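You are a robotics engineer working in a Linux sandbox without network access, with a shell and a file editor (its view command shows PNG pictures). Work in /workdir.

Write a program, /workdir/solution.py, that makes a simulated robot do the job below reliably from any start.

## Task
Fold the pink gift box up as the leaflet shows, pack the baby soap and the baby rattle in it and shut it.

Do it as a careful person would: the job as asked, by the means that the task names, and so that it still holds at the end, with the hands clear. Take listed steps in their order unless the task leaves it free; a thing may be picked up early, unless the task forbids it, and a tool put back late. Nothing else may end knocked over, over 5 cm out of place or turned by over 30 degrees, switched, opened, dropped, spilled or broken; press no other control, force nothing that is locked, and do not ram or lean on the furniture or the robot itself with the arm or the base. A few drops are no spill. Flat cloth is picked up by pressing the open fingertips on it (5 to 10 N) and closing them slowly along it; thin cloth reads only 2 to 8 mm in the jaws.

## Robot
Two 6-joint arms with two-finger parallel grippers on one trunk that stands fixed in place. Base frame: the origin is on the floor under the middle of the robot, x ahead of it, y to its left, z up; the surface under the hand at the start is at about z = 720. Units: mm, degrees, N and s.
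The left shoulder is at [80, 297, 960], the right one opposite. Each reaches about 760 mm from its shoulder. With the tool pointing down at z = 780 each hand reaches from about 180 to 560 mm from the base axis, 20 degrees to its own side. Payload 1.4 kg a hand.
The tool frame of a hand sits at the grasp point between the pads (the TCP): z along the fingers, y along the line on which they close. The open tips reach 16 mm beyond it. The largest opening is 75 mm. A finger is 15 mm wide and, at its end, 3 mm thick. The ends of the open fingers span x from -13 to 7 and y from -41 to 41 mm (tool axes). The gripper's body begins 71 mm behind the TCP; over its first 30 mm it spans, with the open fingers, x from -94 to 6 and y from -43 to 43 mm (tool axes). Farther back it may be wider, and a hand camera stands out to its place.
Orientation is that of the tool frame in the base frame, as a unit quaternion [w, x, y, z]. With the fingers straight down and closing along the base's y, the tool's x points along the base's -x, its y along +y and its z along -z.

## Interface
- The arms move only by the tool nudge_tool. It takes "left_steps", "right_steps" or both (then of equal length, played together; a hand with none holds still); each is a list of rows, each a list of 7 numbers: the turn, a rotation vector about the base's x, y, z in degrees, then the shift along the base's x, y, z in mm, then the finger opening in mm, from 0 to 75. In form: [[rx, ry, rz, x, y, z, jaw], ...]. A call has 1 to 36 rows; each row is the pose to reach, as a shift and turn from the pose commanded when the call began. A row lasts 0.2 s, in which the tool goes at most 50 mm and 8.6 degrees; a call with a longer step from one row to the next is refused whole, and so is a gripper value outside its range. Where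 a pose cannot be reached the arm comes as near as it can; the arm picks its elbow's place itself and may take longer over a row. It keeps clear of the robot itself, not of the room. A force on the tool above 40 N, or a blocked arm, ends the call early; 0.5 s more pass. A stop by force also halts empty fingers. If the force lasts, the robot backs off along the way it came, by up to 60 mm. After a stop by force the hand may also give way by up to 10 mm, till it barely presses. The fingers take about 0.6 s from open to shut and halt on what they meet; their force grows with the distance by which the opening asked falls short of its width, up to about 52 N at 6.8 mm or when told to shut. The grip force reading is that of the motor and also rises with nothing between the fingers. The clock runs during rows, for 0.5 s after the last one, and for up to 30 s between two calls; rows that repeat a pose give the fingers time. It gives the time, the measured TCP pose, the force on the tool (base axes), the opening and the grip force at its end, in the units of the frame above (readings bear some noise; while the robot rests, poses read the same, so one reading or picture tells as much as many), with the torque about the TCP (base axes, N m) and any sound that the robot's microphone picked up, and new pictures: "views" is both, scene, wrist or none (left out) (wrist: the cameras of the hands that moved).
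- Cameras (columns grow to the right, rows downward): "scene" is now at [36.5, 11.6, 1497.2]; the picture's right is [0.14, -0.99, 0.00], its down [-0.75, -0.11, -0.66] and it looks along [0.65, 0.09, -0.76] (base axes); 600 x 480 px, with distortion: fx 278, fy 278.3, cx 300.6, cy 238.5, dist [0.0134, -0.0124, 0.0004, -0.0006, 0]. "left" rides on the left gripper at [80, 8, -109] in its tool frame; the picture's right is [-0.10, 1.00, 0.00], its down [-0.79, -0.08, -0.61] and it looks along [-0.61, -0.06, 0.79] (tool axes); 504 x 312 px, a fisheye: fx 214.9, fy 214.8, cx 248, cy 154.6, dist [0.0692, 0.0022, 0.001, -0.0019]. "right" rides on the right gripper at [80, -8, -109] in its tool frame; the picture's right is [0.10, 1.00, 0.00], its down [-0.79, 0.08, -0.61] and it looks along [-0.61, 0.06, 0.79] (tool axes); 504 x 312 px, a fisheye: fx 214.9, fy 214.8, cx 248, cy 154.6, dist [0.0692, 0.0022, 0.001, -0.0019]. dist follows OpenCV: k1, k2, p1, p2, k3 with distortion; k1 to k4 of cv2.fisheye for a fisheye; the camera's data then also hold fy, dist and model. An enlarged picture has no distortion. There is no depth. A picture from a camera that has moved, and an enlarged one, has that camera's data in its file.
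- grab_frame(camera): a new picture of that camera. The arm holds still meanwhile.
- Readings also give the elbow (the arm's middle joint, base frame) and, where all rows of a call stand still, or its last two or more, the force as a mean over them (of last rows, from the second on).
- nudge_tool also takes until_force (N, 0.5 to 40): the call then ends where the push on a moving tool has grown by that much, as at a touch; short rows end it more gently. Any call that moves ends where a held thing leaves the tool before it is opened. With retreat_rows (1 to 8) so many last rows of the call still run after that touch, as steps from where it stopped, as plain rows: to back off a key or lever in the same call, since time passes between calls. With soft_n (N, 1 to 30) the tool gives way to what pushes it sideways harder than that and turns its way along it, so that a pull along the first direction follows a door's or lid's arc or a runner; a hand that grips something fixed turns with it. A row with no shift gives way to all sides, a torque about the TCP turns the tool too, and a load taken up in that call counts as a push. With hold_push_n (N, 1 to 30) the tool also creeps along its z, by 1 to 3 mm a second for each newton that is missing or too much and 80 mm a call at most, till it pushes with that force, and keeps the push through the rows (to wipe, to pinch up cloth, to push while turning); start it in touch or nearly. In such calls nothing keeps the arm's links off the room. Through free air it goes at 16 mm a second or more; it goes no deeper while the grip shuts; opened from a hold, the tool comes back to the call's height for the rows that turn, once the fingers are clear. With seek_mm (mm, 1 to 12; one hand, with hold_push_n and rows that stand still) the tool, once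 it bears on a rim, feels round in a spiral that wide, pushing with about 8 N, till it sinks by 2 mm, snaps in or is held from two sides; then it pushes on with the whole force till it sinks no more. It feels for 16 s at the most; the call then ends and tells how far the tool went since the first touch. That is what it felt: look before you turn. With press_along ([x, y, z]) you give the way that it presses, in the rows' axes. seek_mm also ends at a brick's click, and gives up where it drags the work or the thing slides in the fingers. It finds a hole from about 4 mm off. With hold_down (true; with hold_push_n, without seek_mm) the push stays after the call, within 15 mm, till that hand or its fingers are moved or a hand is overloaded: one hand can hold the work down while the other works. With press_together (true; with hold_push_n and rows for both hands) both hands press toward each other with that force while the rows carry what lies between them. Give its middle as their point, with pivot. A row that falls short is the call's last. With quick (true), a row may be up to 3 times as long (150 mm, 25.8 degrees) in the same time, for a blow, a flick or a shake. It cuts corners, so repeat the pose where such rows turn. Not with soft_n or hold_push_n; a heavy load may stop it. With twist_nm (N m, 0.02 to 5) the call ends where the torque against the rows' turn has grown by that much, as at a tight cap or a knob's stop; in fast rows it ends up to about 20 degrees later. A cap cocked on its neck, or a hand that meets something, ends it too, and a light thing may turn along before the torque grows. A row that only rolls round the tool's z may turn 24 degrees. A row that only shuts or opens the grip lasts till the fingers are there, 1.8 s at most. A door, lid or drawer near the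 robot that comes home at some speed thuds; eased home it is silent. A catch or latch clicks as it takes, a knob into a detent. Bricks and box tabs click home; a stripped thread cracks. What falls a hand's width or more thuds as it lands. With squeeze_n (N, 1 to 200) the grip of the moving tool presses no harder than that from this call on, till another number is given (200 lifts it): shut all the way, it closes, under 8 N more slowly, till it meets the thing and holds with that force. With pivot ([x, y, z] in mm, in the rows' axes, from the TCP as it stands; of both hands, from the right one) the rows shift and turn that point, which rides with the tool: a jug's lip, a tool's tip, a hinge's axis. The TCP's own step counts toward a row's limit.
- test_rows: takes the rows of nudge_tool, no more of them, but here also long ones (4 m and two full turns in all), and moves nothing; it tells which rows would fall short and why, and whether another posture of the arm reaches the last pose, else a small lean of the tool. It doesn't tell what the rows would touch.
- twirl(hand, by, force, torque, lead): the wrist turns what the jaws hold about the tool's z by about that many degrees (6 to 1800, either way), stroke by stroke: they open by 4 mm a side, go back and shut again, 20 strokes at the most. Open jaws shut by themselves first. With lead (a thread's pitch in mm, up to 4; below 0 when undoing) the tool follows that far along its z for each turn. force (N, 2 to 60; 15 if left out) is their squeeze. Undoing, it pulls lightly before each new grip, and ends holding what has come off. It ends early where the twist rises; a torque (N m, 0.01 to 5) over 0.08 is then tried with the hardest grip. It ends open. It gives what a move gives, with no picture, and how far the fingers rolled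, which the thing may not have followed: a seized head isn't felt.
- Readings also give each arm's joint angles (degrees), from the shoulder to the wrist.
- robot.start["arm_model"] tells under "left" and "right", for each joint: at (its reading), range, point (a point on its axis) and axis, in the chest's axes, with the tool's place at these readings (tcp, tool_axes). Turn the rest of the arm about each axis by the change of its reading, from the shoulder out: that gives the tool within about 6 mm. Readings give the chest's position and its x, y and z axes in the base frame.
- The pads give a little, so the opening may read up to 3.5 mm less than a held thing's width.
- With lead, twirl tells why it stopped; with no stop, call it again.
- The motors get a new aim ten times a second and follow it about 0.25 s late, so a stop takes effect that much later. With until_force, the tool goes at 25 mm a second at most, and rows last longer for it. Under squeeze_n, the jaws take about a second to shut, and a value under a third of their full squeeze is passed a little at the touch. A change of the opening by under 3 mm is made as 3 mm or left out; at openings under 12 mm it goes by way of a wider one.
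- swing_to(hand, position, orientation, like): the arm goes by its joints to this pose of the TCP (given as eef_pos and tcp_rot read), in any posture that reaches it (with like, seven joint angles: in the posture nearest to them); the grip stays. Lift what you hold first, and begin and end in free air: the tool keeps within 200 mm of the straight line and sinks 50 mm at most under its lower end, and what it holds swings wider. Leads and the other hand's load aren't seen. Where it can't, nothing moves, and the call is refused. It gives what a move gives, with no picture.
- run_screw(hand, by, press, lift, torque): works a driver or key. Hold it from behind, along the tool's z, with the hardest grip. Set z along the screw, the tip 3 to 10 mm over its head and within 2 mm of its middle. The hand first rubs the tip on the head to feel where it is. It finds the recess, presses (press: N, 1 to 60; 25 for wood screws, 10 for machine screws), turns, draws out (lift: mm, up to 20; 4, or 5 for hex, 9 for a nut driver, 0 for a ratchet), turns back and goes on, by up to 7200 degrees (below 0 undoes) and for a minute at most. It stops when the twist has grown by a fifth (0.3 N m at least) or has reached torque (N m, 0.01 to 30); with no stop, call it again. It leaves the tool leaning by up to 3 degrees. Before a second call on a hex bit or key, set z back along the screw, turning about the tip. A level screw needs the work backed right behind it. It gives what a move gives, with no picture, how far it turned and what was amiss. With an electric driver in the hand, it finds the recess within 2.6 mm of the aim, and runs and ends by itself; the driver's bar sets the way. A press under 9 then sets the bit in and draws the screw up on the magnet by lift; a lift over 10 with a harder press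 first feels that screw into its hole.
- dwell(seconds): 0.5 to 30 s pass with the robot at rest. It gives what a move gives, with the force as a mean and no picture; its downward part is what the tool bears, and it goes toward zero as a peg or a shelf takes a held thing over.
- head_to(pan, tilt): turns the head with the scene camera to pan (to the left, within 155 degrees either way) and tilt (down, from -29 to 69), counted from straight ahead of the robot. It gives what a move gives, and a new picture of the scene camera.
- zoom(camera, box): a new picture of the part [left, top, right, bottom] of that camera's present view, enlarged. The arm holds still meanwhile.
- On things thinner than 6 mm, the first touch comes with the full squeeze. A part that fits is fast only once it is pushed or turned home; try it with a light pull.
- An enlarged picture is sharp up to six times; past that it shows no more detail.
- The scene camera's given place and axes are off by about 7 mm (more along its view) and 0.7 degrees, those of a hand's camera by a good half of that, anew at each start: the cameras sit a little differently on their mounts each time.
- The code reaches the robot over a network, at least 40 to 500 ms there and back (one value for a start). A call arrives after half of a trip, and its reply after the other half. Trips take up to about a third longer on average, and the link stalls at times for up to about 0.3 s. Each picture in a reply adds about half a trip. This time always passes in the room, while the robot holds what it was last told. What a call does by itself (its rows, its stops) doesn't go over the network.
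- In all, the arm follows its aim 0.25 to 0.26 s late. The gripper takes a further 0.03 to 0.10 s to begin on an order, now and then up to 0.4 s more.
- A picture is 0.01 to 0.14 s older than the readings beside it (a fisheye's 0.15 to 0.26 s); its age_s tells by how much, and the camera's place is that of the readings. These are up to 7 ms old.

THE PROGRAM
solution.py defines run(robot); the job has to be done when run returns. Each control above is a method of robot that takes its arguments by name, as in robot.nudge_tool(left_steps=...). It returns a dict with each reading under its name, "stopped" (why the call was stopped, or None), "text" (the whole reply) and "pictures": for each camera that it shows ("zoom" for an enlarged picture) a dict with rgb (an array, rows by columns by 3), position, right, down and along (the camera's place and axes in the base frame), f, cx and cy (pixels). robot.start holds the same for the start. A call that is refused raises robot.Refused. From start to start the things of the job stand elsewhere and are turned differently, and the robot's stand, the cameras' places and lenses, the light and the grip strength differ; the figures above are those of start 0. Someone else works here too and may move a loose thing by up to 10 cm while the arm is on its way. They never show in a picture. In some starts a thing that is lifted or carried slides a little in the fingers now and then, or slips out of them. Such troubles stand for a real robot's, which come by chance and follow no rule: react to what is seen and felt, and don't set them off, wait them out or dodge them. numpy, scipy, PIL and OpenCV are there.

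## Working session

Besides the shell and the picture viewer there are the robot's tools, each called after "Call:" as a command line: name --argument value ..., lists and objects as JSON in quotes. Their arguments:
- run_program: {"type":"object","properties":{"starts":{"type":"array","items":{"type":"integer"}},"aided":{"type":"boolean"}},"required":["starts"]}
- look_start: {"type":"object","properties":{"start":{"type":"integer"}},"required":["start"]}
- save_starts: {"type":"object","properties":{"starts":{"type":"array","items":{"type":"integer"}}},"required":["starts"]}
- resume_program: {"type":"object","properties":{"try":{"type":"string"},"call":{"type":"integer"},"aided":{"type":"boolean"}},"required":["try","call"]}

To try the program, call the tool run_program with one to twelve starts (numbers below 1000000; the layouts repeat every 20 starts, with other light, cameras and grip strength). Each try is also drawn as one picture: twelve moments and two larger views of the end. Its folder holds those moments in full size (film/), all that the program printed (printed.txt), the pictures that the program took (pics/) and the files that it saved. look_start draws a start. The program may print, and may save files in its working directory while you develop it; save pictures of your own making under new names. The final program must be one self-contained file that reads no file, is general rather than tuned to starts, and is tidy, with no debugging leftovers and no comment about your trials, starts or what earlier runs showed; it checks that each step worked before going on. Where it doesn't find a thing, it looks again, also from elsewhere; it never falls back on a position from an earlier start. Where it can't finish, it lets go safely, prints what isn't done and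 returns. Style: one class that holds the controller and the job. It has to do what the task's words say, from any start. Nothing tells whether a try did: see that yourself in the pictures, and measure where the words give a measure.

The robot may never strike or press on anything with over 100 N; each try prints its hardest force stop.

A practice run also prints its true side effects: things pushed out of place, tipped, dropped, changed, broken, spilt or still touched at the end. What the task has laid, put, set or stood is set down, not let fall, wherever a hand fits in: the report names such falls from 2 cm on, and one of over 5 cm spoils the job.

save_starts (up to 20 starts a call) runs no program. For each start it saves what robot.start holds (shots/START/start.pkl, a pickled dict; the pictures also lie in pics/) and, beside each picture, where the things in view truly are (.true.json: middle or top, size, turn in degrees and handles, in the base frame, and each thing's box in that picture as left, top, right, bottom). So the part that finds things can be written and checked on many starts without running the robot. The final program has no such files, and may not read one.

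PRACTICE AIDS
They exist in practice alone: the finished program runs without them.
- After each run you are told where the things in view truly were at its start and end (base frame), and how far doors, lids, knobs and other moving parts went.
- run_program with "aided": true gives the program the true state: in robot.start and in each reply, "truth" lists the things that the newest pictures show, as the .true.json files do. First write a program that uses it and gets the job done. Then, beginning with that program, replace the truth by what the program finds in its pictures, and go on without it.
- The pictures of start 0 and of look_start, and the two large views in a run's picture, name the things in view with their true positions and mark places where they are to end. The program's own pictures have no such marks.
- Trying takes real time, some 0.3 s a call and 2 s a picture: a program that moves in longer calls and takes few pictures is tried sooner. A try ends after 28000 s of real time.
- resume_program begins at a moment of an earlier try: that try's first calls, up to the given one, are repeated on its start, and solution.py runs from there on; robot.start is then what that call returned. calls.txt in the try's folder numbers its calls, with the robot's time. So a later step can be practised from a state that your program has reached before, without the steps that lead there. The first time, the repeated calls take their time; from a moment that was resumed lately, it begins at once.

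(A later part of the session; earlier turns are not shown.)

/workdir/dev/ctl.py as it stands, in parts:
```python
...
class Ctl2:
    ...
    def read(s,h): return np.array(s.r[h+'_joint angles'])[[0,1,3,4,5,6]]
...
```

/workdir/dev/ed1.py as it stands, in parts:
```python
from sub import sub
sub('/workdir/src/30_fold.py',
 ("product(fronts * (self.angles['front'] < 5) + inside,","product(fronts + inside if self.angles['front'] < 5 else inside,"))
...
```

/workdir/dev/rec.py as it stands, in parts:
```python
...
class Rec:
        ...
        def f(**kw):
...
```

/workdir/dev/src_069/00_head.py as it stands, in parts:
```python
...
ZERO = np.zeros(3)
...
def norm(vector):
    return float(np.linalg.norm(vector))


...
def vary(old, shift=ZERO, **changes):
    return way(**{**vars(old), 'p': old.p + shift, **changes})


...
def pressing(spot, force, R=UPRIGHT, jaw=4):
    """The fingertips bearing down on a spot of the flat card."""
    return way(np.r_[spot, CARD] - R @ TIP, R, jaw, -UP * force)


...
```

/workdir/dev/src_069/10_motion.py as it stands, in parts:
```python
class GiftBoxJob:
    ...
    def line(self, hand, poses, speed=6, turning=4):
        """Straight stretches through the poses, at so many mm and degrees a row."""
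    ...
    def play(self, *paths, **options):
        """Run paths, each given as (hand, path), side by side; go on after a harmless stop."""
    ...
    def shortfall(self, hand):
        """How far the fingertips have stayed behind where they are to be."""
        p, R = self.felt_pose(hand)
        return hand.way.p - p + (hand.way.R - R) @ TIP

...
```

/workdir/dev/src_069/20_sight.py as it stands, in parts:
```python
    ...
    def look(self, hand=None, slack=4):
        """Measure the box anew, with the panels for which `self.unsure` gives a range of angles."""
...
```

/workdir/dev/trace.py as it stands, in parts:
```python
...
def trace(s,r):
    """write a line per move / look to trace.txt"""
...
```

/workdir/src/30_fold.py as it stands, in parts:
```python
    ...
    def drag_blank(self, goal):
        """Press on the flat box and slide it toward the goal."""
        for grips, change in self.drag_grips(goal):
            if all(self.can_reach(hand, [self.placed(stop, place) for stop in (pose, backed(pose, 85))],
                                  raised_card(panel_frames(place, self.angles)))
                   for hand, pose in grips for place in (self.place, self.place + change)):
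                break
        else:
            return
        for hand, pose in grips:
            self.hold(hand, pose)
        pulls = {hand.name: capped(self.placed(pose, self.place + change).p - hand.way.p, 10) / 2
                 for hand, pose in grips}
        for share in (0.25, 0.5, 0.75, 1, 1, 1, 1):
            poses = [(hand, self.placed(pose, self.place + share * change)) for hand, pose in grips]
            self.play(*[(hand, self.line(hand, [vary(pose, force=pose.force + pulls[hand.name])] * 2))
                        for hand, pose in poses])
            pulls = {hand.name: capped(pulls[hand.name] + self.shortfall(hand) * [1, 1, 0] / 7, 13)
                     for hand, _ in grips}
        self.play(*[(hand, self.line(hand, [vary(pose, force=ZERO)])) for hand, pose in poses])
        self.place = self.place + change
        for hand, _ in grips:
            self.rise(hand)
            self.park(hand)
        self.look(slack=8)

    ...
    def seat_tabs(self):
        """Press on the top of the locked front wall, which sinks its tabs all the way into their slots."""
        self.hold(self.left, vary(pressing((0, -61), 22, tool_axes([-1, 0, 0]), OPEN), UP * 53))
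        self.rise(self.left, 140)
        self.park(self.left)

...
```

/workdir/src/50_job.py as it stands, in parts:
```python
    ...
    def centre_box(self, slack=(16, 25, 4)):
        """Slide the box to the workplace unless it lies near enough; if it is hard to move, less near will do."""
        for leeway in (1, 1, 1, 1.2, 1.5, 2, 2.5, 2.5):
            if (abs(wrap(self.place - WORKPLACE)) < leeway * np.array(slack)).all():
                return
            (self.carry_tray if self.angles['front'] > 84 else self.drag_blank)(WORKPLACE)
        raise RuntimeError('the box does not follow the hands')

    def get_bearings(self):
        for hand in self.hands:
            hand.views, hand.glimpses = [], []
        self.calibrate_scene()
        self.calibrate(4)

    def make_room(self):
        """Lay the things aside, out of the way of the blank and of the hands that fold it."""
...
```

```bash
cd /workdir && python3 - <<'E'
p='src/30_fold.py'; s=open(p).read()
old='''                     for hand, _ in grips}
        self.play(*[(hand, self.line(hand, [vary(pose, force=ZERO)])) for hand, pose in poses])
'''
new='''                     for hand, _ in grips}
            ahead = -self.shortfall(grips[0][0])[:2] - (1 - share) * change[:2]
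            if len(grips) == 1 and ahead @ change[:2] > 0:
                break
        self.play(*[(hand, self.line(hand, [vary(pose, -self.shortfall(hand) * [1, 1, 0], force=ZERO)], speed=20))
                    for hand, pose in poses])
'''
assert old in s
s=s.replace(old,new)
s=s.replace('pressing((0, -61), 22,','pressing((0, -62.5), 22,')
open(p,'w').write(s)
E
cat > dev/j7.py <<'E'
def job(s,r):
    trace(s,r); s.get_bearings(); s.make_room(); s.look(slack=8); s.centre_box((10, 12, 3)); print(s.place)
E
./b2.sh dev/j7.py; awk 'length>120{print FILENAME": "FNR}' src/*.py
cat > dev/drags.py <<'E'
import glob,re,sys,numpy as np
for run in sorted(glob.glob(f'/workdir/runs/{sys.argv[1]}_*')):
    L=open(run+'/trace.txt').read().split('\n'); seq=[];out=[]
    for l in L:
        m=re.match(r'(\d+) \d+ drag_blank:(\d+) (.*)',l)
        if m:
            hands=re.findall(r'([lr]) \[',m[3]); F=[np.linalg.norm(np.array(f.split(),float)) for f in re.findall(r'F\[([^\]]*)\]',m[3])]
            pl=re.findall(r'\] \[([^\]]*)\]',m[3])
            if pl: seq.append((int(m[2]),hands,max(F),np.array(pl[-1].replace('.',' ').split(),float)[:3]))
        elif seq and 'LOOK' in l:
            s=[x for x in seq if x[0]==seq[0][0]]; e=seq[-1][3]
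            out.append(''.join(s[0][1])+' '+(' '.join(f"{x[3][0]:.0f},{x[3][1]:.0f}" for x in s) if len(s[0][1])==1 else '')+f" ->{e[0]:.0f},{e[1]:.0f},{e[2]:.0f} F{max(x[2] for x in s):.0f}")
            seq=[]
    print(run.split('_')[-1],' | '.join(out))
E
```

```text
(no output)
```

Call:
run_program --starts '[146,106,112,147,144,113]' --aided true

```text
start 146: the program ran to its end; ended at 74 s after 52 calls; force stops 0; side effects: gift soap is still touched; picture: runs/072_start146/film.png
truly, at the start (base frame, mm): pink gift box middle [310.0, -97.0, 721.0], turned 147.0 degrees; baby soap middle [534.0, 178.0, 729.0], turned -88.0 degrees; pink gift box inside top [309.0, -99.0, 723.0], turned 147.0 degrees; baby rattle middle [501.0, -343.0, 729.0], turned 97.0 degrees; right pink door pivot pin middle [458.0, 650.0, 866.0], slid to -0.0 (shut 0.0, open 8.0); pink gift box lid flap middle [165.0, -319.0, 721.0], turned to 0.0 degrees (shut 90.0, open 0.0); screwdriver middle [668.0, 401.0, 733.0], turned 42.0 degrees; pink gift box left lid wing middle [294.0, -307.0, 721.0], turned to 0.0 degrees (shut 90.0, open 0.0); loose right pink cabinet door middle [642.0, 677.0, 855.0], turned 132.0 degrees; pink gift box lid middle [211.0, -249.0, 721.0], turned to -0.0 degrees (shut 90.0, open 0.0); pink gift box left back ear middle [354.0, -236.0, 721.0], turned to 0.0 degrees (shut 90.0, open 0.0); loose left teal cabinet door middle [694.0, 660.0, 750.0], turned 117.0 degrees; pink gift box back wall middle [259.0, -175.0, 721.0], turned to -0.0 degrees (shut 90.0, open 0.0); loose right teal cabinet door middle [711.0, 687.0, 776.0], turned 116.0 degrees; cabinet top panel middle [284.0, -865.0, 740.0], turned -94.0 degrees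; loose left pink cabinet door middle [736.0, 690.0, 802.0], turned 117.0 degrees
truly, at the end (base frame, mm): pink gift box middle [310.0, -97.0, 721.0], turned 147.0 degrees; baby soap middle [555.0, 117.0, 729.0], turned -90.0 degrees; pink gift box inside top [309.0, -99.0, 723.0], turned 147.0 degrees; baby rattle middle [501.0, -343.0, 729.0], turned 97.0 degrees; pink gift box inner wall middle [393.0, 31.0, 721.0], turned to -0.0 degrees (shut 90.0, open 0.0); pink gift box wall top middle [377.0, 6.0, 721.0], turned to -0.0 degrees (shut 90.0, open 0.0); pink gift box left lid wing middle [294.0, -307.0, 721.0], turned to 0.0 degrees (shut 90.0, open 0.0); pink gift box front wall middle [361.0, -19.0, 721.0], turned to -0.0 degrees (shut 90.0, open 0.0); pink gift box lid flap middle [165.0, -319.0, 721.0], turned to 0.0 degrees (shut 90.0, open 0.0); pink gift box left front ear middle [455.0, -81.0, 721.0], turned to -0.0 degrees (shut 90.0, open 0.0); screwdriver middle [668.0, 401.0, 733.0], turned 42.0 degrees; microfibre cloth middle [815.0, 120.0, 726.0], its own corners [[709.0, 159.0, 723.0], [731.0, 23.0, 732.0], [836.0, 189.0, 728.0], [896.0, 219.0, 724.0]], 62% lying open; pink gift box lid middle [211.0, -249.0, 721.0], turned to -0.0 degrees (shut 90.0, open 0.0); pink gift box left back ear middle [354.0, -236.0, 721.0], turned to 0.0 degrees (shut 90.0, open 0.0); pink gift box right front ear middle [265.0, 42.0, 721.0], turned to -0.0 degrees (shut 90.0, open 0.0); left teal door pivot pin middle [604.0, 497.0, 733.0], slid to -0.0 (shut 0.0, open 8.0)
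truly, parts that move: right pink door pivot pin slides from 0 (shut) to 8 (open) mm: -0 at the start, -0 to -0 on the way, -0 at the end; pink gift box lid flap turns from 90 (shut) to 0 (open) degrees: 0 at the start, 0 to 0 on the way, 0 at the end; pink gift box left lid wing turns from 90 (shut) to 0 (open) degrees: 0 at the start, 0 to 0 on the way, 0 at the end; pink gift box lid turns from 90 (shut) to 0 (open) degrees: -0 at the start, -0 to -0 on the way, -0 at the end; pink gift box left back ear turns from 90 (shut) to 0 (open) degrees: 0 at the start, 0 to 0 on the way, 0 at the end; pink gift box back wall turns from 90 (shut) to 0 (open) degrees: -0 at the start, -0 to -0 on the way, -0 at the end; pink gift box right front ear turns from 90 (shut) to 0 (open) degrees: -0 at the start, -0 to -0 on the way, -0 at the end; pink gift box left side turns from 90 (shut) to 0 (open) degrees: -0 at the start, -0 to -0 on the way, -0 at the end
FAIL 52 RuntimeError('the fingers have not got down beside the baby soap') ['job:1867', 'make_room:1621', 'carry:1503', 'pick_up:1462']

start 106: the program ran to its end; ended at 203 s after 136 calls; force stops 0; side effects: none; picture: runs/072_start106/film.png
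truly, at the start (base frame, mm): pink gift box middle [310.0, -97.0, 721.0], turned 147.0 degrees; baby soap middle [534.0, 178.0, 729.0], turned -88.0 degrees; pink gift box inside top [309.0, -99.0, 723.0], turned 147.0 degrees; baby rattle middle [501.0, -343.0, 729.0], turned 97.0 degrees; pink gift box left back ear middle [354.0, -236.0, 721.0], turned to 0.0 degrees (shut 90.0, open 0.0); pink gift box left lid wing middle [294.0, -307.0, 721.0], turned to 0.0 degrees (shut 90.0, open 0.0); pink gift box back wall middle [259.0, -175.0, 721.0], turned to -0.0 degrees (shut 90.0, open 0.0); pink gift box lid middle [211.0, -249.0, 721.0], turned to -0.0 degrees (shut 90.0, open 0.0); pink gift box left side middle [405.0, -159.0, 721.0], turned to -0.0 degrees (shut 90.0, open 0.0); right pink door pivot pin middle [458.0, 649.0, 866.0], slid to -0.0 (shut 0.0, open 8.0); pink gift box lid flap middle [165.0, -319.0, 721.0], turned to 0.0 degrees (shut 90.0, open 0.0); pink gift box right lid wing middle [124.0, -196.0, 721.0], turned to 0.0 degrees (shut 90.0, open 0.0); pink gift box right back ear middle [164.0, -113.0, 721.0], turned to 0.0 degrees (shut 90.0, open 0.0); pink gift box left front ear middle [455.0, -81.0, 721.0], turned to -0.0 degrees (shut 90.0, open 0.0); pink gift box front wall middle [361.0, -19.0, 721.0], turned to -0.0 degrees (shut 90.0, open 0.0); pink gift box right side middle [215.0, -36.0, 721.0], turned to -0.0 degrees (shut 90.0, open 0.0)
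truly, at the end (base frame, mm): pink gift box middle [382.0, 48.0, 722.0], turned 180.0 degrees; baby soap middle [397.0, 393.0, 729.0], turned -90.0 degrees; pink gift box inside top [382.0, 46.0, 723.0], turned 180.0 degrees; baby rattle middle [501.0, -343.0, 729.0], turned 97.0 degrees; pink gift box lid flap middle [381.0, -217.0, 722.0], turned to 0.1 degrees (shut 90.0, open 0.0); pink gift box inner wall middle [383.0, 200.0, 722.0], turned to 0.1 degrees (shut 90.0, open 0.0); pink gift box wall top middle [382.0, 171.0, 722.0], turned to -0.1 degrees (shut 90.0, open 0.0); pink gift box right front ear middle [269.0, 141.0, 722.0], turned to 0.0 degrees (shut 90.0, open 0.0); pink gift box right lid wing middle [280.0, -136.0, 722.0], turned to 0.1 degrees (shut 90.0, open 0.0); pink gift box front wall middle [382.0, 141.0, 722.0], turned to -0.0 degrees (shut 90.0, open 0.0); pink gift box lid middle [382.0, -134.0, 721.0], turned to -0.0 degrees (shut 90.0, open 0.0); screwdriver middle [630.0, -519.0, 731.0], turned 84.0 degrees; left teal door handle screw middle [598.0, 532.0, 754.0], turned to -0.0 degrees (shut 0.0, open 720.0); left teal door pivot pin middle [604.0, 497.0, 733.0], slid to -0.0 (shut 0.0, open 8.0); pink gift box left lid wing middle [483.0, -137.0, 722.0], turned to 0.1 degrees (shut 90.0, open 0.0); left pink door pivot pin middle [647.0, 527.0, 785.0], slid to -0.0 (shut 0.0, open 8.0)
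truly, parts that move: pink gift box left back ear turns from 90 (shut) to 0 (open) degrees: 0 at the start, 0 to 0.1 on the way, 0.1 at the end; pink gift box left lid wing turns from 90 (shut) to 0 (open) degrees: 0 at the start, 0 to 0.1 on the way, 0.1 at the end; pink gift box back wall turns from 90 (shut) to 0 (open) degrees: -0 at the start, -0 to 0.1 on the way, 0 at the end; pink gift box lid turns from 90 (shut) to 0 (open) degrees: -0 at the start, -0.1 to -0 on the way, -0 at the end; pink gift box left side turns from 90 (shut) to 0 (open) degrees: -0 at the start, -0 to 0.1 on the way, 0.1 at the end; right pink door pivot pin slides from 0 (shut) to 8 (open) mm: -0 at the start, -0 to -0 on the way, -0 at the end; pink gift box lid flap turns from 90 (shut) to 0 (open) degrees: 0 at the start, 0 to 0.1 on the way, 0.1 at the end; pink gift box right lid wing turns from 90 (shut) to 0 (open) degrees: 0 at the start, 0 to 0.1 on the way, 0.1 at the end
[382.1  45.5 179.6]

start 112: the program ran to its end; ended at 289 s after 152 calls; force stops 0; side effects: none; picture: runs/072_start112/film.png
truly, at the start (base frame, mm): pink gift box middle [295.0, 79.0, 721.0], turned 164.0 degrees; baby soap middle [489.0, 280.0, 729.0], turned -173.0 degrees; pink gift box inside top [295.0, 78.0, 723.0], turned 164.0 degrees; baby rattle middle [484.0, -260.0, 729.0], turned 157.0 degrees; right pink door pivot pin middle [408.0, 749.0, 866.0], slid to -0.0 (shut 0.0, open 8.0); pink gift box lid middle [245.0, -95.0, 721.0], turned to -0.0 degrees (shut 90.0, open 0.0); pink gift box back wall middle [269.0, -10.0, 721.0], turned to -0.0 degrees (shut 90.0, open 0.0); pink gift box lid flap middle [222.0, -175.0, 721.0], turned to 0.0 degrees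 (shut 90.0, open 0.0); pink gift box left lid wing middle [342.0, -126.0, 721.0], turned to 0.0 degrees (shut 90.0, open 0.0); pink gift box right lid wing middle [146.0, -69.0, 721.0], turned to 0.0 degrees (shut 90.0, open 0.0); pink gift box left back ear middle [378.0, -41.0, 721.0], turned to 0.0 degrees (shut 90.0, open 0.0); pink gift box right back ear middle [161.0, 22.0, 721.0], turned to 0.0 degrees (shut 90.0, open 0.0); pink gift box left side middle [404.0, 48.0, 721.0], turned to -0.0 degrees (shut 90.0, open 0.0); pink gift box right side middle [187.0, 111.0, 721.0], turned to -0.0 degrees (shut 90.0, open 0.0); screwdriver middle [618.0, 501.0, 733.0], turned 42.0 degrees; loose right pink cabinet door middle [592.0, 777.0, 855.0], turned 132.0 degrees
truly, at the end (base frame, mm): pink gift box middle [383.0, 45.0, 722.0], turned 178.0 degrees; baby soap middle [399.0, 394.0, 729.0], turned 89.0 degrees; pink gift box inside top [383.0, 43.0, 723.0], turned 178.0 degrees; baby rattle middle [397.0, -392.0, 729.0], turned 90.0 degrees; pink gift box lid flap middle [376.0, -220.0, 722.0], turned to 0.1 degrees (shut 90.0, open 0.0); screwdriver middle [580.0, -419.0, 731.0], turned 84.0 degrees; pink gift box inner wall middle [387.0, 197.0, 721.0], turned to 0.1 degrees (shut 90.0, open 0.0); pink gift box wall top middle [387.0, 168.0, 722.0], turned to -0.1 degrees (shut 90.0, open 0.0); pink gift box right front ear middle [273.0, 140.0, 722.0], turned to 0.0 degrees (shut 90.0, open 0.0); pink gift box right lid wing middle [276.0, -137.0, 722.0], turned to 0.0 degrees (shut 90.0, open 0.0); pink gift box lid middle [378.0, -137.0, 721.0], turned to -0.0 degrees (shut 90.0, open 0.0); pink gift box front wall middle [386.0, 138.0, 722.0], turned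 to 0.0 degrees (shut 90.0, open 0.0); screwdriver middle [618.0, 501.0, 733.0], turned 42.0 degrees; cabinet top panel middle [234.0, -765.0, 740.0], turned -94.0 degrees; pink gift box left lid wing middle [480.0, -143.0, 722.0], turned to 0.0 degrees (shut 90.0, open 0.0); pink gift box left front ear middle [499.0, 134.0, 722.0], turned to 0.0 degrees (shut 90.0, open 0.0)
truly, parts that move: right pink door pivot pin slides from 0 (shut) to 8 (open) mm: -0 at the start, -0 to -0 on the way, -0 at the end; pink gift box lid turns from 90 (shut) to 0 (open) degrees: -0 at the start, -0 to -0 on the way, -0 at the end; pink gift box back wall turns from 90 (shut) to 0 (open) degrees: -0 at the start, -0 to -0 on the way, 0 at the end; pink gift box lid flap turns from 90 (shut) to 0 (open) degrees: 0 at the start, 0 to 0.1 on the way, 0.1 at the end; pink gift box left lid wing turns from 90 (shut) to 0 (open) degrees: 0 at the start, 0 to 0 on the way, 0 at the end; pink gift box right lid wing turns from 90 (shut) to 0 (open) degrees: 0 at the start, 0 to 0 on the way, 0 at the end; pink gift box left back ear turns from 90 (shut) to 0 (open) degrees: 0 at the start, 0 to 0.1 on the way, 0.1 at the end; pink gift box right back ear turns from 90 (shut) to 0 (open) degrees: 0 at the start, 0 to 0.1 on the way, 0.1 at the end
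[383.7  44.  178.2]

start 147: the program ran to its end; ended at 255 s after 161 calls; force stops 0; side effects: none; picture: runs/072_start147/film.png
truly, at the start (base frame, mm): pink gift box middle [302.0, 32.0, 721.0], turned -158.0 degrees; baby soap middle [493.0, 285.0, 729.0], turned -11.0 degrees; pink gift box inside top [302.0, 30.0, 723.0], turned -158.0 degrees; baby rattle middle [470.0, -316.0, 729.0], turned -69.0 degrees; right pink door pivot pin middle [408.0, 749.0, 866.0], slid to -0.0 (shut 0.0, open 8.0); screwdriver middle [618.0, 501.0, 733.0], turned 42.0 degrees; loose right pink cabinet door middle [592.0, 777.0, 855.0], turned 132.0 degrees; screwdriver middle [580.0, -419.0, 731.0], turned 84.0 degrees; pink gift box lid flap middle [400.0, -214.0, 721.0], turned to 0.0 degrees (shut 90.0, open 0.0); pink gift box right lid wing middle [276.0, -177.0, 721.0], turned to 0.0 degrees (shut 90.0, open 0.0); cabinet top panel middle [234.0, -765.0, 740.0], turned -94.0 degrees; pink gift box inner wall middle [245.0, 174.0, 721.0], turned to -0.0 degrees (shut 90.0, open 0.0); pink gift box left front ear middle [372.0, 160.0, 721.0], turned to -0.0 degrees (shut 90.0, open 0.0); pink gift box lid middle [369.0, -136.0, 721.0], turned to -0.0 degrees (shut 90.0, open 0.0); loose left teal cabinet door middle [644.0, 760.0, 750.0], turned 117.0 degrees; pink gift box wall top middle [256.0, 146.0, 721.0], turned to -0.0 degrees (shut 90.0, open 0.0)
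truly, at the end (base frame, mm): pink gift box middle [377.0, 37.0, 722.0], turned -179.0 degrees; baby soap middle [401.0, 392.0, 729.0], turned 90.0 degrees; pink gift box inside top [377.0, 35.0, 723.0], turned -179.0 degrees; baby rattle middle [411.0, -397.0, 729.0], turned -89.0 degrees; pink gift box lid flap middle [379.0, -228.0, 722.0], turned to 0.1 degrees (shut 90.0, open 0.0); screwdriver middle [580.0, -419.0, 731.0], turned 84.0 degrees; pink gift box inner wall middle [375.0, 190.0, 721.0], turned to 0.0 degrees (shut 90.0, open 0.0); pink gift box right lid wing middle [277.0, -148.0, 722.0], turned to 0.0 degrees (shut 90.0, open 0.0); pink gift box wall top middle [375.0, 160.0, 722.0], turned to -0.0 degrees (shut 90.0, open 0.0); pink gift box lid middle [379.0, -144.0, 721.0], turned to 0.0 degrees (shut 90.0, open 0.0); pink gift box right front ear middle [263.0, 128.0, 722.0], turned to 0.0 degrees (shut 90.0, open 0.0); pink gift box front wall middle [376.0, 130.0, 722.0], turned to 0.0 degrees (shut 90.0, open 0.0); left teal door pivot pin middle [554.0, 597.0, 733.0], slid to -0.0 (shut 0.0, open 8.0); screwdriver middle [618.0, 501.0, 733.0], turned 42.0 degrees; pink gift box left lid wing middle [480.0, -146.0, 722.0], turned to 0.1 degrees (shut 90.0, open 0.0); left pink door pivot pin middle [597.0, 627.0, 785.0], slid to -0.0 (shut 0.0, open 8.0)
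truly, parts that move: right pink door pivot pin slides from 0 (shut) to 8 (open) mm: -0 at the start, -0 to -0 on the way, -0 at the end; pink gift box lid flap turns from 90 (shut) to 0 (open) degrees: 0 at the start, 0 to 0.1 on the way, 0.1 at the end; pink gift box right lid wing turns from 90 (shut) to 0 (open) degrees: 0 at the start, 0 to 0 on the way, 0 at the end; pink gift box inner wall turns from 90 (shut) to 0 (open) degrees: -0 at the start, -0 to 0.1 on the way, 0 at the end; pink gift box left front ear turns from 90 (shut) to 0 (open) degrees: -0 at the start, -0 to 0.1 on the way, 0.1 at the end; pink gift box lid turns from 90 (shut) to 0 (open) degrees: -0 at the start, -0 to -0 on the way, 0 at the end; pink gift box wall top turns from 90 (shut) to 0 (open) degrees: -0 at the start, -0.1 to -0 on the way, -0 at the end; pink gift box front wall turns from 90 (shut) to 0 (open) degrees: -0 at the start, -0 to 0.1 on the way, 0 at the end
[375.4  37.6 180.6]

start 144: the program ran to its end; ended at 186 s after 137 calls; force stops 0; side effects: none; picture: runs/072_start144/film.png
truly, at the start (base frame, mm): pink gift box middle [277.0, -57.0, 721.0], turned 143.0 degrees; baby soap middle [494.0, 169.0, 729.0], turned 52.0 degrees; pink gift box inside top [276.0, -58.0, 723.0], turned 143.0 degrees; baby rattle middle [413.0, -407.0, 729.0], turned 72.0 degrees; right pink door handle screw middle [441.0, 633.0, 884.0], turned to 0.0 degrees (shut 0.0, open 720.0); right pink door pivot pin middle [408.0, 649.0, 866.0], slid to -0.0 (shut 0.0, open 8.0); pink gift box left back ear middle [312.0, -199.0, 721.0], turned to 0.0 degrees (shut 90.0, open 0.0); screwdriver middle [618.0, 401.0, 733.0], turned 42.0 degrees; pink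 gift box left lid wing middle [248.0, -265.0, 721.0], turned to 0.0 degrees (shut 90.0, open 0.0); pink gift box left side middle [368.0, -125.0, 721.0], turned to -0.0 degrees (shut 90.0, open 0.0); loose right pink cabinet door middle [592.0, 677.0, 855.0], turned 132.0 degrees; pink gift box back wall middle [221.0, -132.0, 721.0], turned to -0.0 degrees (shut 90.0, open 0.0); pink gift box lid middle [168.0, -202.0, 721.0], turned to -0.0 degrees (shut 90.0, open 0.0); pink gift box lid flap middle [118.0, -269.0, 721.0], turned to 0.0 degrees (shut 90.0, open 0.0); pink gift box left front ear middle [423.0, -51.0, 721.0], turned to -0.0 degrees (shut 90.0, open 0.0); gift box leaflet middle [626.0, -252.0, 853.0], turned -98.0 degrees
truly, at the end (base frame, mm): pink gift box middle [385.0, 47.0, 722.0], turned -180.0 degrees; baby soap middle [403.0, 392.0, 729.0], turned 90.0 degrees; pink gift box inside top [385.0, 45.0, 723.0], turned -180.0 degrees; baby rattle middle [413.0, -407.0, 729.0], turned 72.0 degrees; pink gift box lid flap middle [387.0, -218.0, 722.0], turned to 0.1 degrees (shut 90.0, open 0.0); pink gift box inner wall middle [384.0, 199.0, 721.0], turned to 0.1 degrees (shut 90.0, open 0.0); screwdriver middle [580.0, -519.0, 731.0], turned 84.0 degrees; left teal door handle screw middle [548.0, 532.0, 754.0], turned to -0.0 degrees (shut 0.0, open 720.0); pink gift box wall top middle [384.0, 170.0, 722.0], turned to -0.1 degrees (shut 90.0, open 0.0); left teal door pivot pin middle [554.0, 497.0, 733.0], slid to -0.0 (shut 0.0, open 8.0); pink gift box right front ear middle [271.0, 139.0, 722.0], turned to 0.0 degrees (shut 90.0, open 0.0); pink gift box right lid wing middle [284.0, -138.0, 722.0], turned to 0.1 degrees (shut 90.0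, open 0.0); left pink door pivot pin middle [597.0, 527.0, 785.0], slid to -0.0 (shut 0.0, open 8.0); pink gift box front wall middle [384.0, 140.0, 722.0], turned to 0.0 degrees (shut 90.0, open 0.0); screwdriver middle [618.0, 401.0, 733.0], turned 42.0 degrees; pink gift box lid middle [386.0, -134.0, 721.0], turned to 0.0 degrees (shut 90.0, open 0.0)
truly, parts that move: right pink door handle screw turns from 0 (shut) to 720 (open) degrees: 0 at the start, 0 to 0 on the way, 0 at the end; right pink door pivot pin slides from 0 (shut) to 8 (open) mm: -0 at the start, -0 to -0 on the way, -0 at the end; pink gift box left back ear turns from 90 (shut) to 0 (open) degrees: 0 at the start, 0 to 0 on the way, 0 at the end; pink gift box left lid wing turns from 90 (shut) to 0 (open) degrees: 0 at the start, 0 to 0.2 on the way, 0.2 at the end; pink gift box left side turns from 90 (shut) to 0 (open) degrees: -0 at the start, -0 to 0.1 on the way, 0 at the end; pink gift box back wall turns from 90 (shut) to 0 (open) degrees: -0 at the start, -0 to -0 on the way, -0 at the end; pink gift box lid turns from 90 (shut) to 0 (open) degrees: -0 at the start, -0 to -0 on the way, 0 at the end; pink gift box lid flap turns from 90 (shut) to 0 (open) degrees: 0 at the start, 0 to 0.1 on the way, 0.1 at the end
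[382.7  45.8 180.5]

start 113: the program ran to its end; ended at 74 s after 55 calls; force stops 0; side effects: none; picture: runs/072_start113/film.png
truly, at the start (base frame, mm): pink gift box middle [467.0, -39.0, 721.0], turned 151.0 degrees; baby soap middle [633.0, 181.0, 729.0], turned 73.0 degrees; pink gift box inside top [466.0, -40.0, 723.0], turned 151.0 degrees; baby rattle middle [644.0, -381.0, 729.0], turned 114.0 degrees; pink gift box lid flap middle [339.0, -271.0, 721.0], turned to 0.0 degrees (shut 90.0, open 0.0); pink gift box lid middle [380.0, -198.0, 721.0], turned to -0.0 degrees (shut 90.0, open 0.0); pink gift box left lid wing middle [467.0, -249.0, 721.0], turned to 0.0 degrees (shut 90.0, open 0.0); loose right pink cabinet door middle [742.0, 677.0, 855.0], turned 132.0 degrees; pink gift box right lid wing middle [289.0, -151.0, 721.0], turned to 0.0 degrees (shut 90.0, open 0.0); screwdriver middle [768.0, 401.0, 733.0], turned 42.0 degrees
truly, at the end (base frame, mm): pink gift box middle [467.0, -39.0, 721.0], turned 151.0 degrees; baby soap middle [597.0, 232.0, 729.0], turned 75.0 degrees; pink gift box inside top [466.0, -40.0, 723.0], turned 151.0 degrees; baby rattle middle [644.0, -381.0, 729.0], turned 114.0 degrees; pink gift box inner wall middle [540.0, 95.0, 721.0], turned to -0.0 degrees (shut 90.0, open 0.0); pink gift box wall top middle [526.0, 69.0, 721.0], turned to -0.0 degrees (shut 90.0, open 0.0); pink gift box front wall middle [511.0, 43.0, 721.0], turned to -0.0 degrees (shut 90.0, open 0.0); pink gift box left front ear middle [610.0, -12.0, 721.0], turned to -0.0 degrees (shut 90.0, open 0.0); pink gift box right front ear middle [412.0, 97.0, 721.0], turned to -0.0 degrees (shut 90.0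, open 0.0); screwdriver middle [768.0, 401.0, 733.0], turned 42.0 degrees; pink gift box lid flap middle [339.0, -271.0, 721.0], turned to 0.0 degrees (shut 90.0, open 0.0); pink gift box left side middle [566.0, -93.0, 721.0], turned to -0.0 degrees (shut 90.0, open 0.0); microfibre cloth middle [915.0, 120.0, 726.0], its own corners [[809.0, 159.0, 723.0], [831.0, 22.0, 732.0], [936.0, 189.0, 728.0], [996.0, 219.0, 724.0]], 62% lying open; pink gift box right side middle [367.0, 16.0, 721.0], turned to -0.0 degrees (shut 90.0, open 0.0); left teal door pivot pin middle [704.0, 497.0, 733.0], slid to -0.0 (shut 0.0, open 8.0); pink gift box lid middle [380.0, -198.0, 721.0], turned to -0.0 degrees (shut 90.0, open 0.0)
truly, parts that move: pink gift box lid flap turns from 90 (shut) to 0 (open) degrees: 0 at the start, 0 to 0 on the way, 0 at the end; pink gift box lid turns from 90 (shut) to 0 (open) degrees: -0 at the start, -0 to -0 on the way, -0 at the end; pink gift box left lid wing turns from 90 (shut) to 0 (open) degrees: 0 at the start, 0 to 0 on the way, 0 at the end; pink gift box right lid wing turns from 90 (shut) to 0 (open) degrees: 0 at the start, 0 to 0 on the way, 0 at the end; pink gift box right front ear turns from 90 (shut) to 0 (open) degrees: -0 at the start, -0 to -0 on the way, -0 at the end; pink gift box back wall turns from 90 (shut) to 0 (open) degrees: -0 at the start, -0 to -0 on the way, -0 at the end; pink gift box left back ear turns from 90 (shut) to 0 (open) degrees: 0 at the start, 0 to 0 on the way, 0 at the end; pink gift box right back ear turns from 90 (shut) to 0 (open) degrees: 0 at the start, 0 to 0 on the way, 0 at the end
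FAIL 55 RuntimeError('the baby soap is not between the fingers') ['job:1867', 'make_room:1621', 'carry:1503', 'pick_up:1466', 'check_grip:1474']
```

```bash
cd /workdir && python3 dev/drags.py 072
```

```text
start106 r 310,-97 316,-81 382,14 ->394,27,146 F30 | lr  ->384,48,166 F24 | lr  ->382,48,180 F26
start112 l 295,79 307,74 393,23 ->408,13,159 F24 | l 408,13 407,14 388,32 375,45 ->373,47,159 F24 | lr  ->383,45,178 F24
start113 
start144 l 287,-47 314,-22 337,-2 359,16 ->360,17,145 F22 | lr  ->383,43,165 F23 | lr  ->385,47,-180 F24
start146 
start147 l 302,32 324,38 369,42 399,42 ->400,43,-159 F27 | lr  ->384,34,-176 F24 | lr  ->377,37,-179 F22
```

```bash
cd /workdir && cp -r src dev/src_073 && cat src/*.py > solution.py && python3 -m py_compile solution.py && awk 'length>120' solution.py | wc -l
```

```text
0
```

Call:
run_program --starts '[152,153,154,155,156,157,158,159,166,164,161,167]'

```text
start 152: the program ran to its end; ended at 1390 s after 825 calls; force stops 0; side effects: none; picture: runs/073_start152/film.png
truly, at the start (base frame, mm): pink gift box middle [295.0, 79.0, 721.0], turned 164.0 degrees; baby soap middle [489.0, 280.0, 729.0], turned -173.0 degrees; pink gift box inside top [295.0, 78.0, 723.0], turned 164.0 degrees; baby rattle middle [484.0, -260.0, 729.0], turned 157.0 degrees; pink gift box wall top middle [330.0, 198.0, 721.0], turned to -0.0 degrees (shut 90.0, open 0.0); pink gift box inner wall middle [338.0, 226.0, 721.0], turned to -0.0 degrees (shut 90.0, open 0.0); pink gift box front wall middle [321.0, 169.0, 721.0], turned to -0.0 degrees (shut 90.0, open 0.0); pink gift box left front ear middle [430.0, 137.0, 721.0], turned to -0.0 degrees (shut 90.0, open 0.0); pink gift box right front ear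 middle [213.0, 200.0, 721.0], turned to -0.0 degrees (shut 90.0, open 0.0); pink gift box left side middle [404.0, 48.0, 721.0], turned to -0.0 degrees (shut 90.0, open 0.0); pink gift box right side middle [187.0, 111.0, 721.0], turned to -0.0 degrees (shut 90.0, open 0.0); pink gift box back wall middle [269.0, -10.0, 721.0], turned to -0.0 degrees (shut 90.0, open 0.0); screwdriver middle [580.0, -419.0, 731.0], turned 84.0 degrees; pink gift box left back ear middle [378.0, -41.0, 721.0], turned to 0.0 degrees (shut 90.0, open 0.0); pink gift box right back ear middle [161.0, 22.0, 721.0], turned to 0.0 degrees (shut 90.0, open 0.0); pink gift box lid flap middle [222.0, -175.0, 721.0], turned to 0.0 degrees (shut 90.0, open 0.0)
truly, at the end (base frame, mm): pink gift box middle [376.0, 41.0, 721.0], turned -180.0 degrees; screwdriver middle [580.0, -419.0, 731.0], turned 84.0 degrees; pink gift box wall top middle [375.0, 105.0, 775.0], turned to 88.9 degrees (shut 90.0, open 0.0); pink gift box right front ear middle [318.0, 105.0, 748.0], turned to 89.6 degrees (shut 90.0, open 0.0); pink gift box front wall middle [375.0, 108.0, 748.0], turned to 89.5 degrees (shut 90.0, open 0.0); pink gift box inner wall middle [375.0, 101.0, 749.0], turned to 90.4 degrees (shut 90.0, open 0.0); screwdriver middle [618.0, 501.0, 733.0], turned 42.0 degrees; pink gift box lid flap middle [375.0, 97.0, 751.0], turned to 86.5 degrees (shut 90.0, open 0.0); cabinet top panel middle [234.0, -765.0, 740.0], turned -94.0 degrees; pink gift box right side middle [289.0, 41.0, 748.0], turned to 89.4 degrees (shut 90.0, open 0.0); pink gift box right lid wing middle [294.0, 37.0, 754.0], turned to 89.9 degrees (shut 90.0, open 0.0); pink gift box lid middle [376.0, 34.0, 774.0],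 turned to 93.2 degrees (shut 90.0, open 0.0); pink gift box right back ear middle [318.0, -22.0, 748.0], turned to 89.5 degrees (shut 90.0, open 0.0); pink gift box back wall middle [376.0, -26.0, 748.0], turned to 87.7 degrees (shut 90.0, open 0.0)
truly, parts that move: pink gift box wall top turns from 90 (shut) to 0 (open) degrees: -0 at the start, -0.1 to 96.9 on the way, 88.9 at the end; pink gift box inner wall turns from 90 (shut) to 0 (open) degrees: -0 at the start, -0 to 108.5 on the way, 90.4 at the end; pink gift box front wall turns from 90 (shut) to 0 (open) degrees: -0 at the start, -0.1 to 90.6 on the way, 89.5 at the end; pink gift box left front ear turns from 90 (shut) to 0 (open) degrees: -0 at the start, -57.7 to 163.7 on the way, 89.6 at the end; pink gift box right front ear turns from 90 (shut) to 0 (open) degrees: -0 at the start, -38.5 to 170.7 on the way, 89.6 at the end; pink gift box left side turns from 90 (shut) to 0 (open) degrees: -0 at the start, -0 to 154.6 on the way, 89.9 at the end; pink gift box right side turns from 90 (shut) to 0 (open) degrees: -0 at the start, -0 to 149.3 on the way, 89.4 at the end; pink gift box back wall turns from 90 (shut) to 0 (open) degrees: -0 at the start, -1.1 to 90.5 on the way, 87.7 at the end
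The box is folded, packed and shut.

start 153: the program ran to its end; ended at 1606 s after 821 calls; force stops 0; side effects: none; picture: runs/073_start153/film.png
truly, at the start (base frame, mm): pink gift box middle [467.0, -39.0, 721.0], turned 151.0 degrees; baby soap middle [633.0, 181.0, 729.0], turned 73.0 degrees; pink gift box inside top [466.0, -40.0, 723.0], turned 151.0 degrees; baby rattle middle [644.0, -381.0, 729.0], turned 114.0 degrees; pink gift box lid flap middle [339.0, -271.0, 721.0], turned to 0.0 degrees (shut 90.0, open 0.0); pink gift box lid middle [380.0, -198.0, 721.0], turned to -0.0 degrees (shut 90.0, open 0.0); loose right pink cabinet door middle [742.0, 677.0, 855.0], turned 132.0 degrees; pink gift box left lid wing middle [467.0, -249.0, 721.0], turned to 0.0 degrees (shut 90.0, open 0.0); pink gift box right lid wing middle [289.0, -151.0, 721.0], turned to 0.0 degrees (shut 90.0, open 0.0); screwdriver middle [768.0, 401.0, 733.0], turned 42.0 degrees
truly, at the end (base frame, mm): pink gift box middle [378.0, 42.0, 721.0], turned -180.0 degrees; pink gift box wall top middle [377.0, 106.0, 775.0], turned to 89.4 degrees (shut 90.0, open 0.0); pink gift box right front ear middle [320.0, 105.0, 748.0], turned to 89.6 degrees (shut 90.0, open 0.0); pink gift box front wall middle [377.0, 109.0, 748.0], turned to 89.5 degrees (shut 90.0, open 0.0); pink gift box inner wall middle [377.0, 102.0, 748.0], turned to 89.8 degrees (shut 90.0, open 0.0); pink gift box lid flap middle [377.0, 98.0, 751.0], turned to 86.7 degrees (shut 90.0, open 0.0); pink gift box right side middle [291.0, 42.0, 748.0], turned to 89.4 degrees (shut 90.0, open 0.0); pink gift box right lid wing middle [296.0, 37.0, 754.0], turned to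 91.0 degrees (shut 90.0, open 0.0); pink gift box lid middle [378.0, 35.0, 774.0], turned to 93.0 degrees (shut 90.0, open 0.0); pink gift box right back ear middle [321.0, -22.0, 748.0], turned to 89.5 degrees (shut 90.0, open 0.0); pink gift box back wall middle [378.0, -25.0, 748.0], turned to 87.7 degrees (shut 90.0, open 0.0)
truly, parts that move: pink gift box lid flap turns from 90 (shut) to 0 (open) degrees: 0 at the start, 0 to 115.1 on the way, 86.7 at the end; pink gift box lid turns from 90 (shut) to 0 (open) degrees: -0 at the start, -0.1 to 93.1 on the way, 93 at the end; pink gift box left lid wing turns from 90 (shut) to 0 (open) degrees: 0 at the start, 0 to 159.8 on the way, 93.7 at the end; pink gift box right lid wing turns from 90 (shut) to 0 (open) degrees: 0 at the start, 0 to 155.4 on the way, 91 at the end; pink gift box right front ear turns from 90 (shut) to 0 (open) degrees: -0 at the start, -44.6 to 170.6 on the way, 89.6 at the end; pink gift box back wall turns from 90 (shut) to 0 (open) degrees: -0 at the start, -1.1 to 90.5 on the way, 87.7 at the end; pink gift box left back ear turns from 90 (shut) to 0 (open) degrees: 0 at the start, -60.4 to 156.3 on the way, 89.5 at the end; pink gift box right back ear turns from 90 (shut) to 0 (open) degrees: 0 at the start, -44.6 to 168.3 on the way, 89.5 at the end
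The box is folded, packed and shut.

start 154: the program ran to its end; ended at 1491 s after 935 calls; force stops 0; side effects: gift rattle was dropped, not set down; baby rattle was let fall 10 cm into its place; picture: runs/073_start154/film.png
truly, at the start (base frame, mm): pink gift box middle [388.0, -97.0, 721.0], turned -147.0 degrees; baby soap middle [516.0, 106.0, 729.0], turned 102.0 degrees; pink gift box inside top [389.0, -99.0, 723.0], turned -147.0 degrees; baby rattle middle [541.0, -440.0, 729.0], turned 20.0 degrees; right pink door pivot pin middle [458.0, 600.0, 866.0], slid to -0.0 (shut 0.0, open 8.0); pink gift box right lid wing middle [402.0, -307.0, 721.0], turned to 0.0 degrees (shut 90.0, open 0.0); pink gift box right back ear middle [343.0, -236.0, 721.0], turned to 0.0 degrees (shut 90.0, open 0.0); pink gift box lid middle [486.0, -250.0, 721.0], turned to -0.0 degrees (shut 90.0, open 0.0); pink gift box lid flap middle [531.0, -320.0, 721.0], turned to 0.0 degrees (shut 90.0, open 0.0); pink gift box back wall middle [439.0, -176.0, 721.0], turned to -0.0 degrees (shut 90.0, open 0.0); pink gift box right side middle [293.0, -159.0, 721.0], turned to -0.0 degrees (shut 90.0, open 0.0); pink gift box left lid wing middle [573.0, -197.0, 721.0], turned to 0.0 degrees (shut 90.0, open 0.0); pink gift box left back ear middle [533.0, -114.0, 721.0], turned to 0.0 degrees (shut 90.0, open 0.0); loose right pink cabinet door middle [642.0, 627.0, 855.0], turned 132.0 degrees; gift box leaflet middle [714.0, -309.0, 853.0], turned -92.0 degrees; screwdriver middle [668.0, 351.0, 733.0], turned 42.0 degrees
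truly, at the end (base frame, mm): pink gift box middle [376.0, 39.0, 721.0], turned -180.0 degrees; baby soap middle [412.0, 41.0, 732.0], turned 1.0 degrees; pink gift box inside top [376.0, 37.0, 723.0], turned -180.0 degrees; baby rattle middle [568.0, -377.0, 739.0], turned -102.0 degrees; right pink door pivot pin middle [458.0, 600.0, 866.0], slid to -0.0 (shut 0.0, open 8.0); right pink door handle screw middle [491.0, 583.0, 884.0], turned to 0.0 degrees (shut 0.0, open 720.0); pink gift box lid flap middle [377.0, -148.0, 865.0], turned to 62.7 degrees (shut 90.0, open 0.0); pink gift box right lid wing middle [295.0, -99.0, 817.0], turned to 90.6 degrees (shut 90.0, open 0.0); pink gift box lid middle [377.0, -110.0, 801.0], turned to 0.7 degrees (shut 90.0, open 0.0); left teal door handle screw middle [598.0, 482.0, 754.0], turned to -0.0 degrees (shut 0.0, open 720.0); pink gift box wall top middle [376.0, 103.0, 774.0], turned to 91.1 degrees (shut 90.0, open 0.0); pink gift box front wall middle [376.0, 106.0, 748.0], turned to 89.5 degrees (shut 90.0, open 0.0); left teal door pivot pin middle [604.0, 447.0, 733.0], slid to -0.0 (shut 0.0, open 8.0); pink gift box inner wall middle [376.0, 99.0, 748.0], turned to 88.1 degrees (shut 90.0, open 0.0); pink gift box left lid wing middle [458.0, -98.0, 817.0], turned to 92.9 degrees (shut 90.0, open 0.0); screwdriver middle [630.0, -568.0, 731.0], turned 84.0 degrees
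truly, parts that move: right pink door pivot pin slides from 0 (shut) to 8 (open) mm: -0 at the start, -0 to -0 on the way, -0 at the end; pink gift box right lid wing turns from 90 (shut) to 0 (open) degrees: 0 at the start, 0 to 154.8 on the way, 90.6 at the end; pink gift box right back ear turns from 90 (shut) to 0 (open) degrees: 0 at the start, -44.4 to 169.9 on the way, 88.6 at the end; pink gift box lid turns from 90 (shut) to 0 (open) degrees: -0 at the start, -0.1 to 12 on the way, 0.7 at the end; pink gift box lid flap turns from 90 (shut) to 0 (open) degrees: 0 at the start, 0 to 108.5 on the way, 62.7 at the end; pink gift box back wall turns from 90 (shut) to 0 (open) degrees: -0 at the start, -1.2 to 90.1 on the way, 43.6 at the end; pink gift box right side turns from 90 (shut) to 0 (open) degrees: -0 at the start, -0 to 150.8 on the way, 89.8 at the end; pink gift box left lid wing turns from 90 (shut) to 0 (open) degrees: 0 at the start, 0 to 159.5 on the way, 92.9 at the end
Trouble in the step "make room": the baby soap is not between the fingers
Trouble in the step "make room": stopped in row 2 (left hand): the held thing left the tool; the commanded pose is now the measured one
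Trouble in the step "pack the things": stopped in row 14 (right hand): the held thing left the tool; the commanded pose is now the measured one
Trouble in the step "pack the things": the baby rattle is not to be seen
Trouble in the step "pack the things": the baby rattle is not to be seen
Trouble in the step "pack the things": the baby rattle is not to be seen
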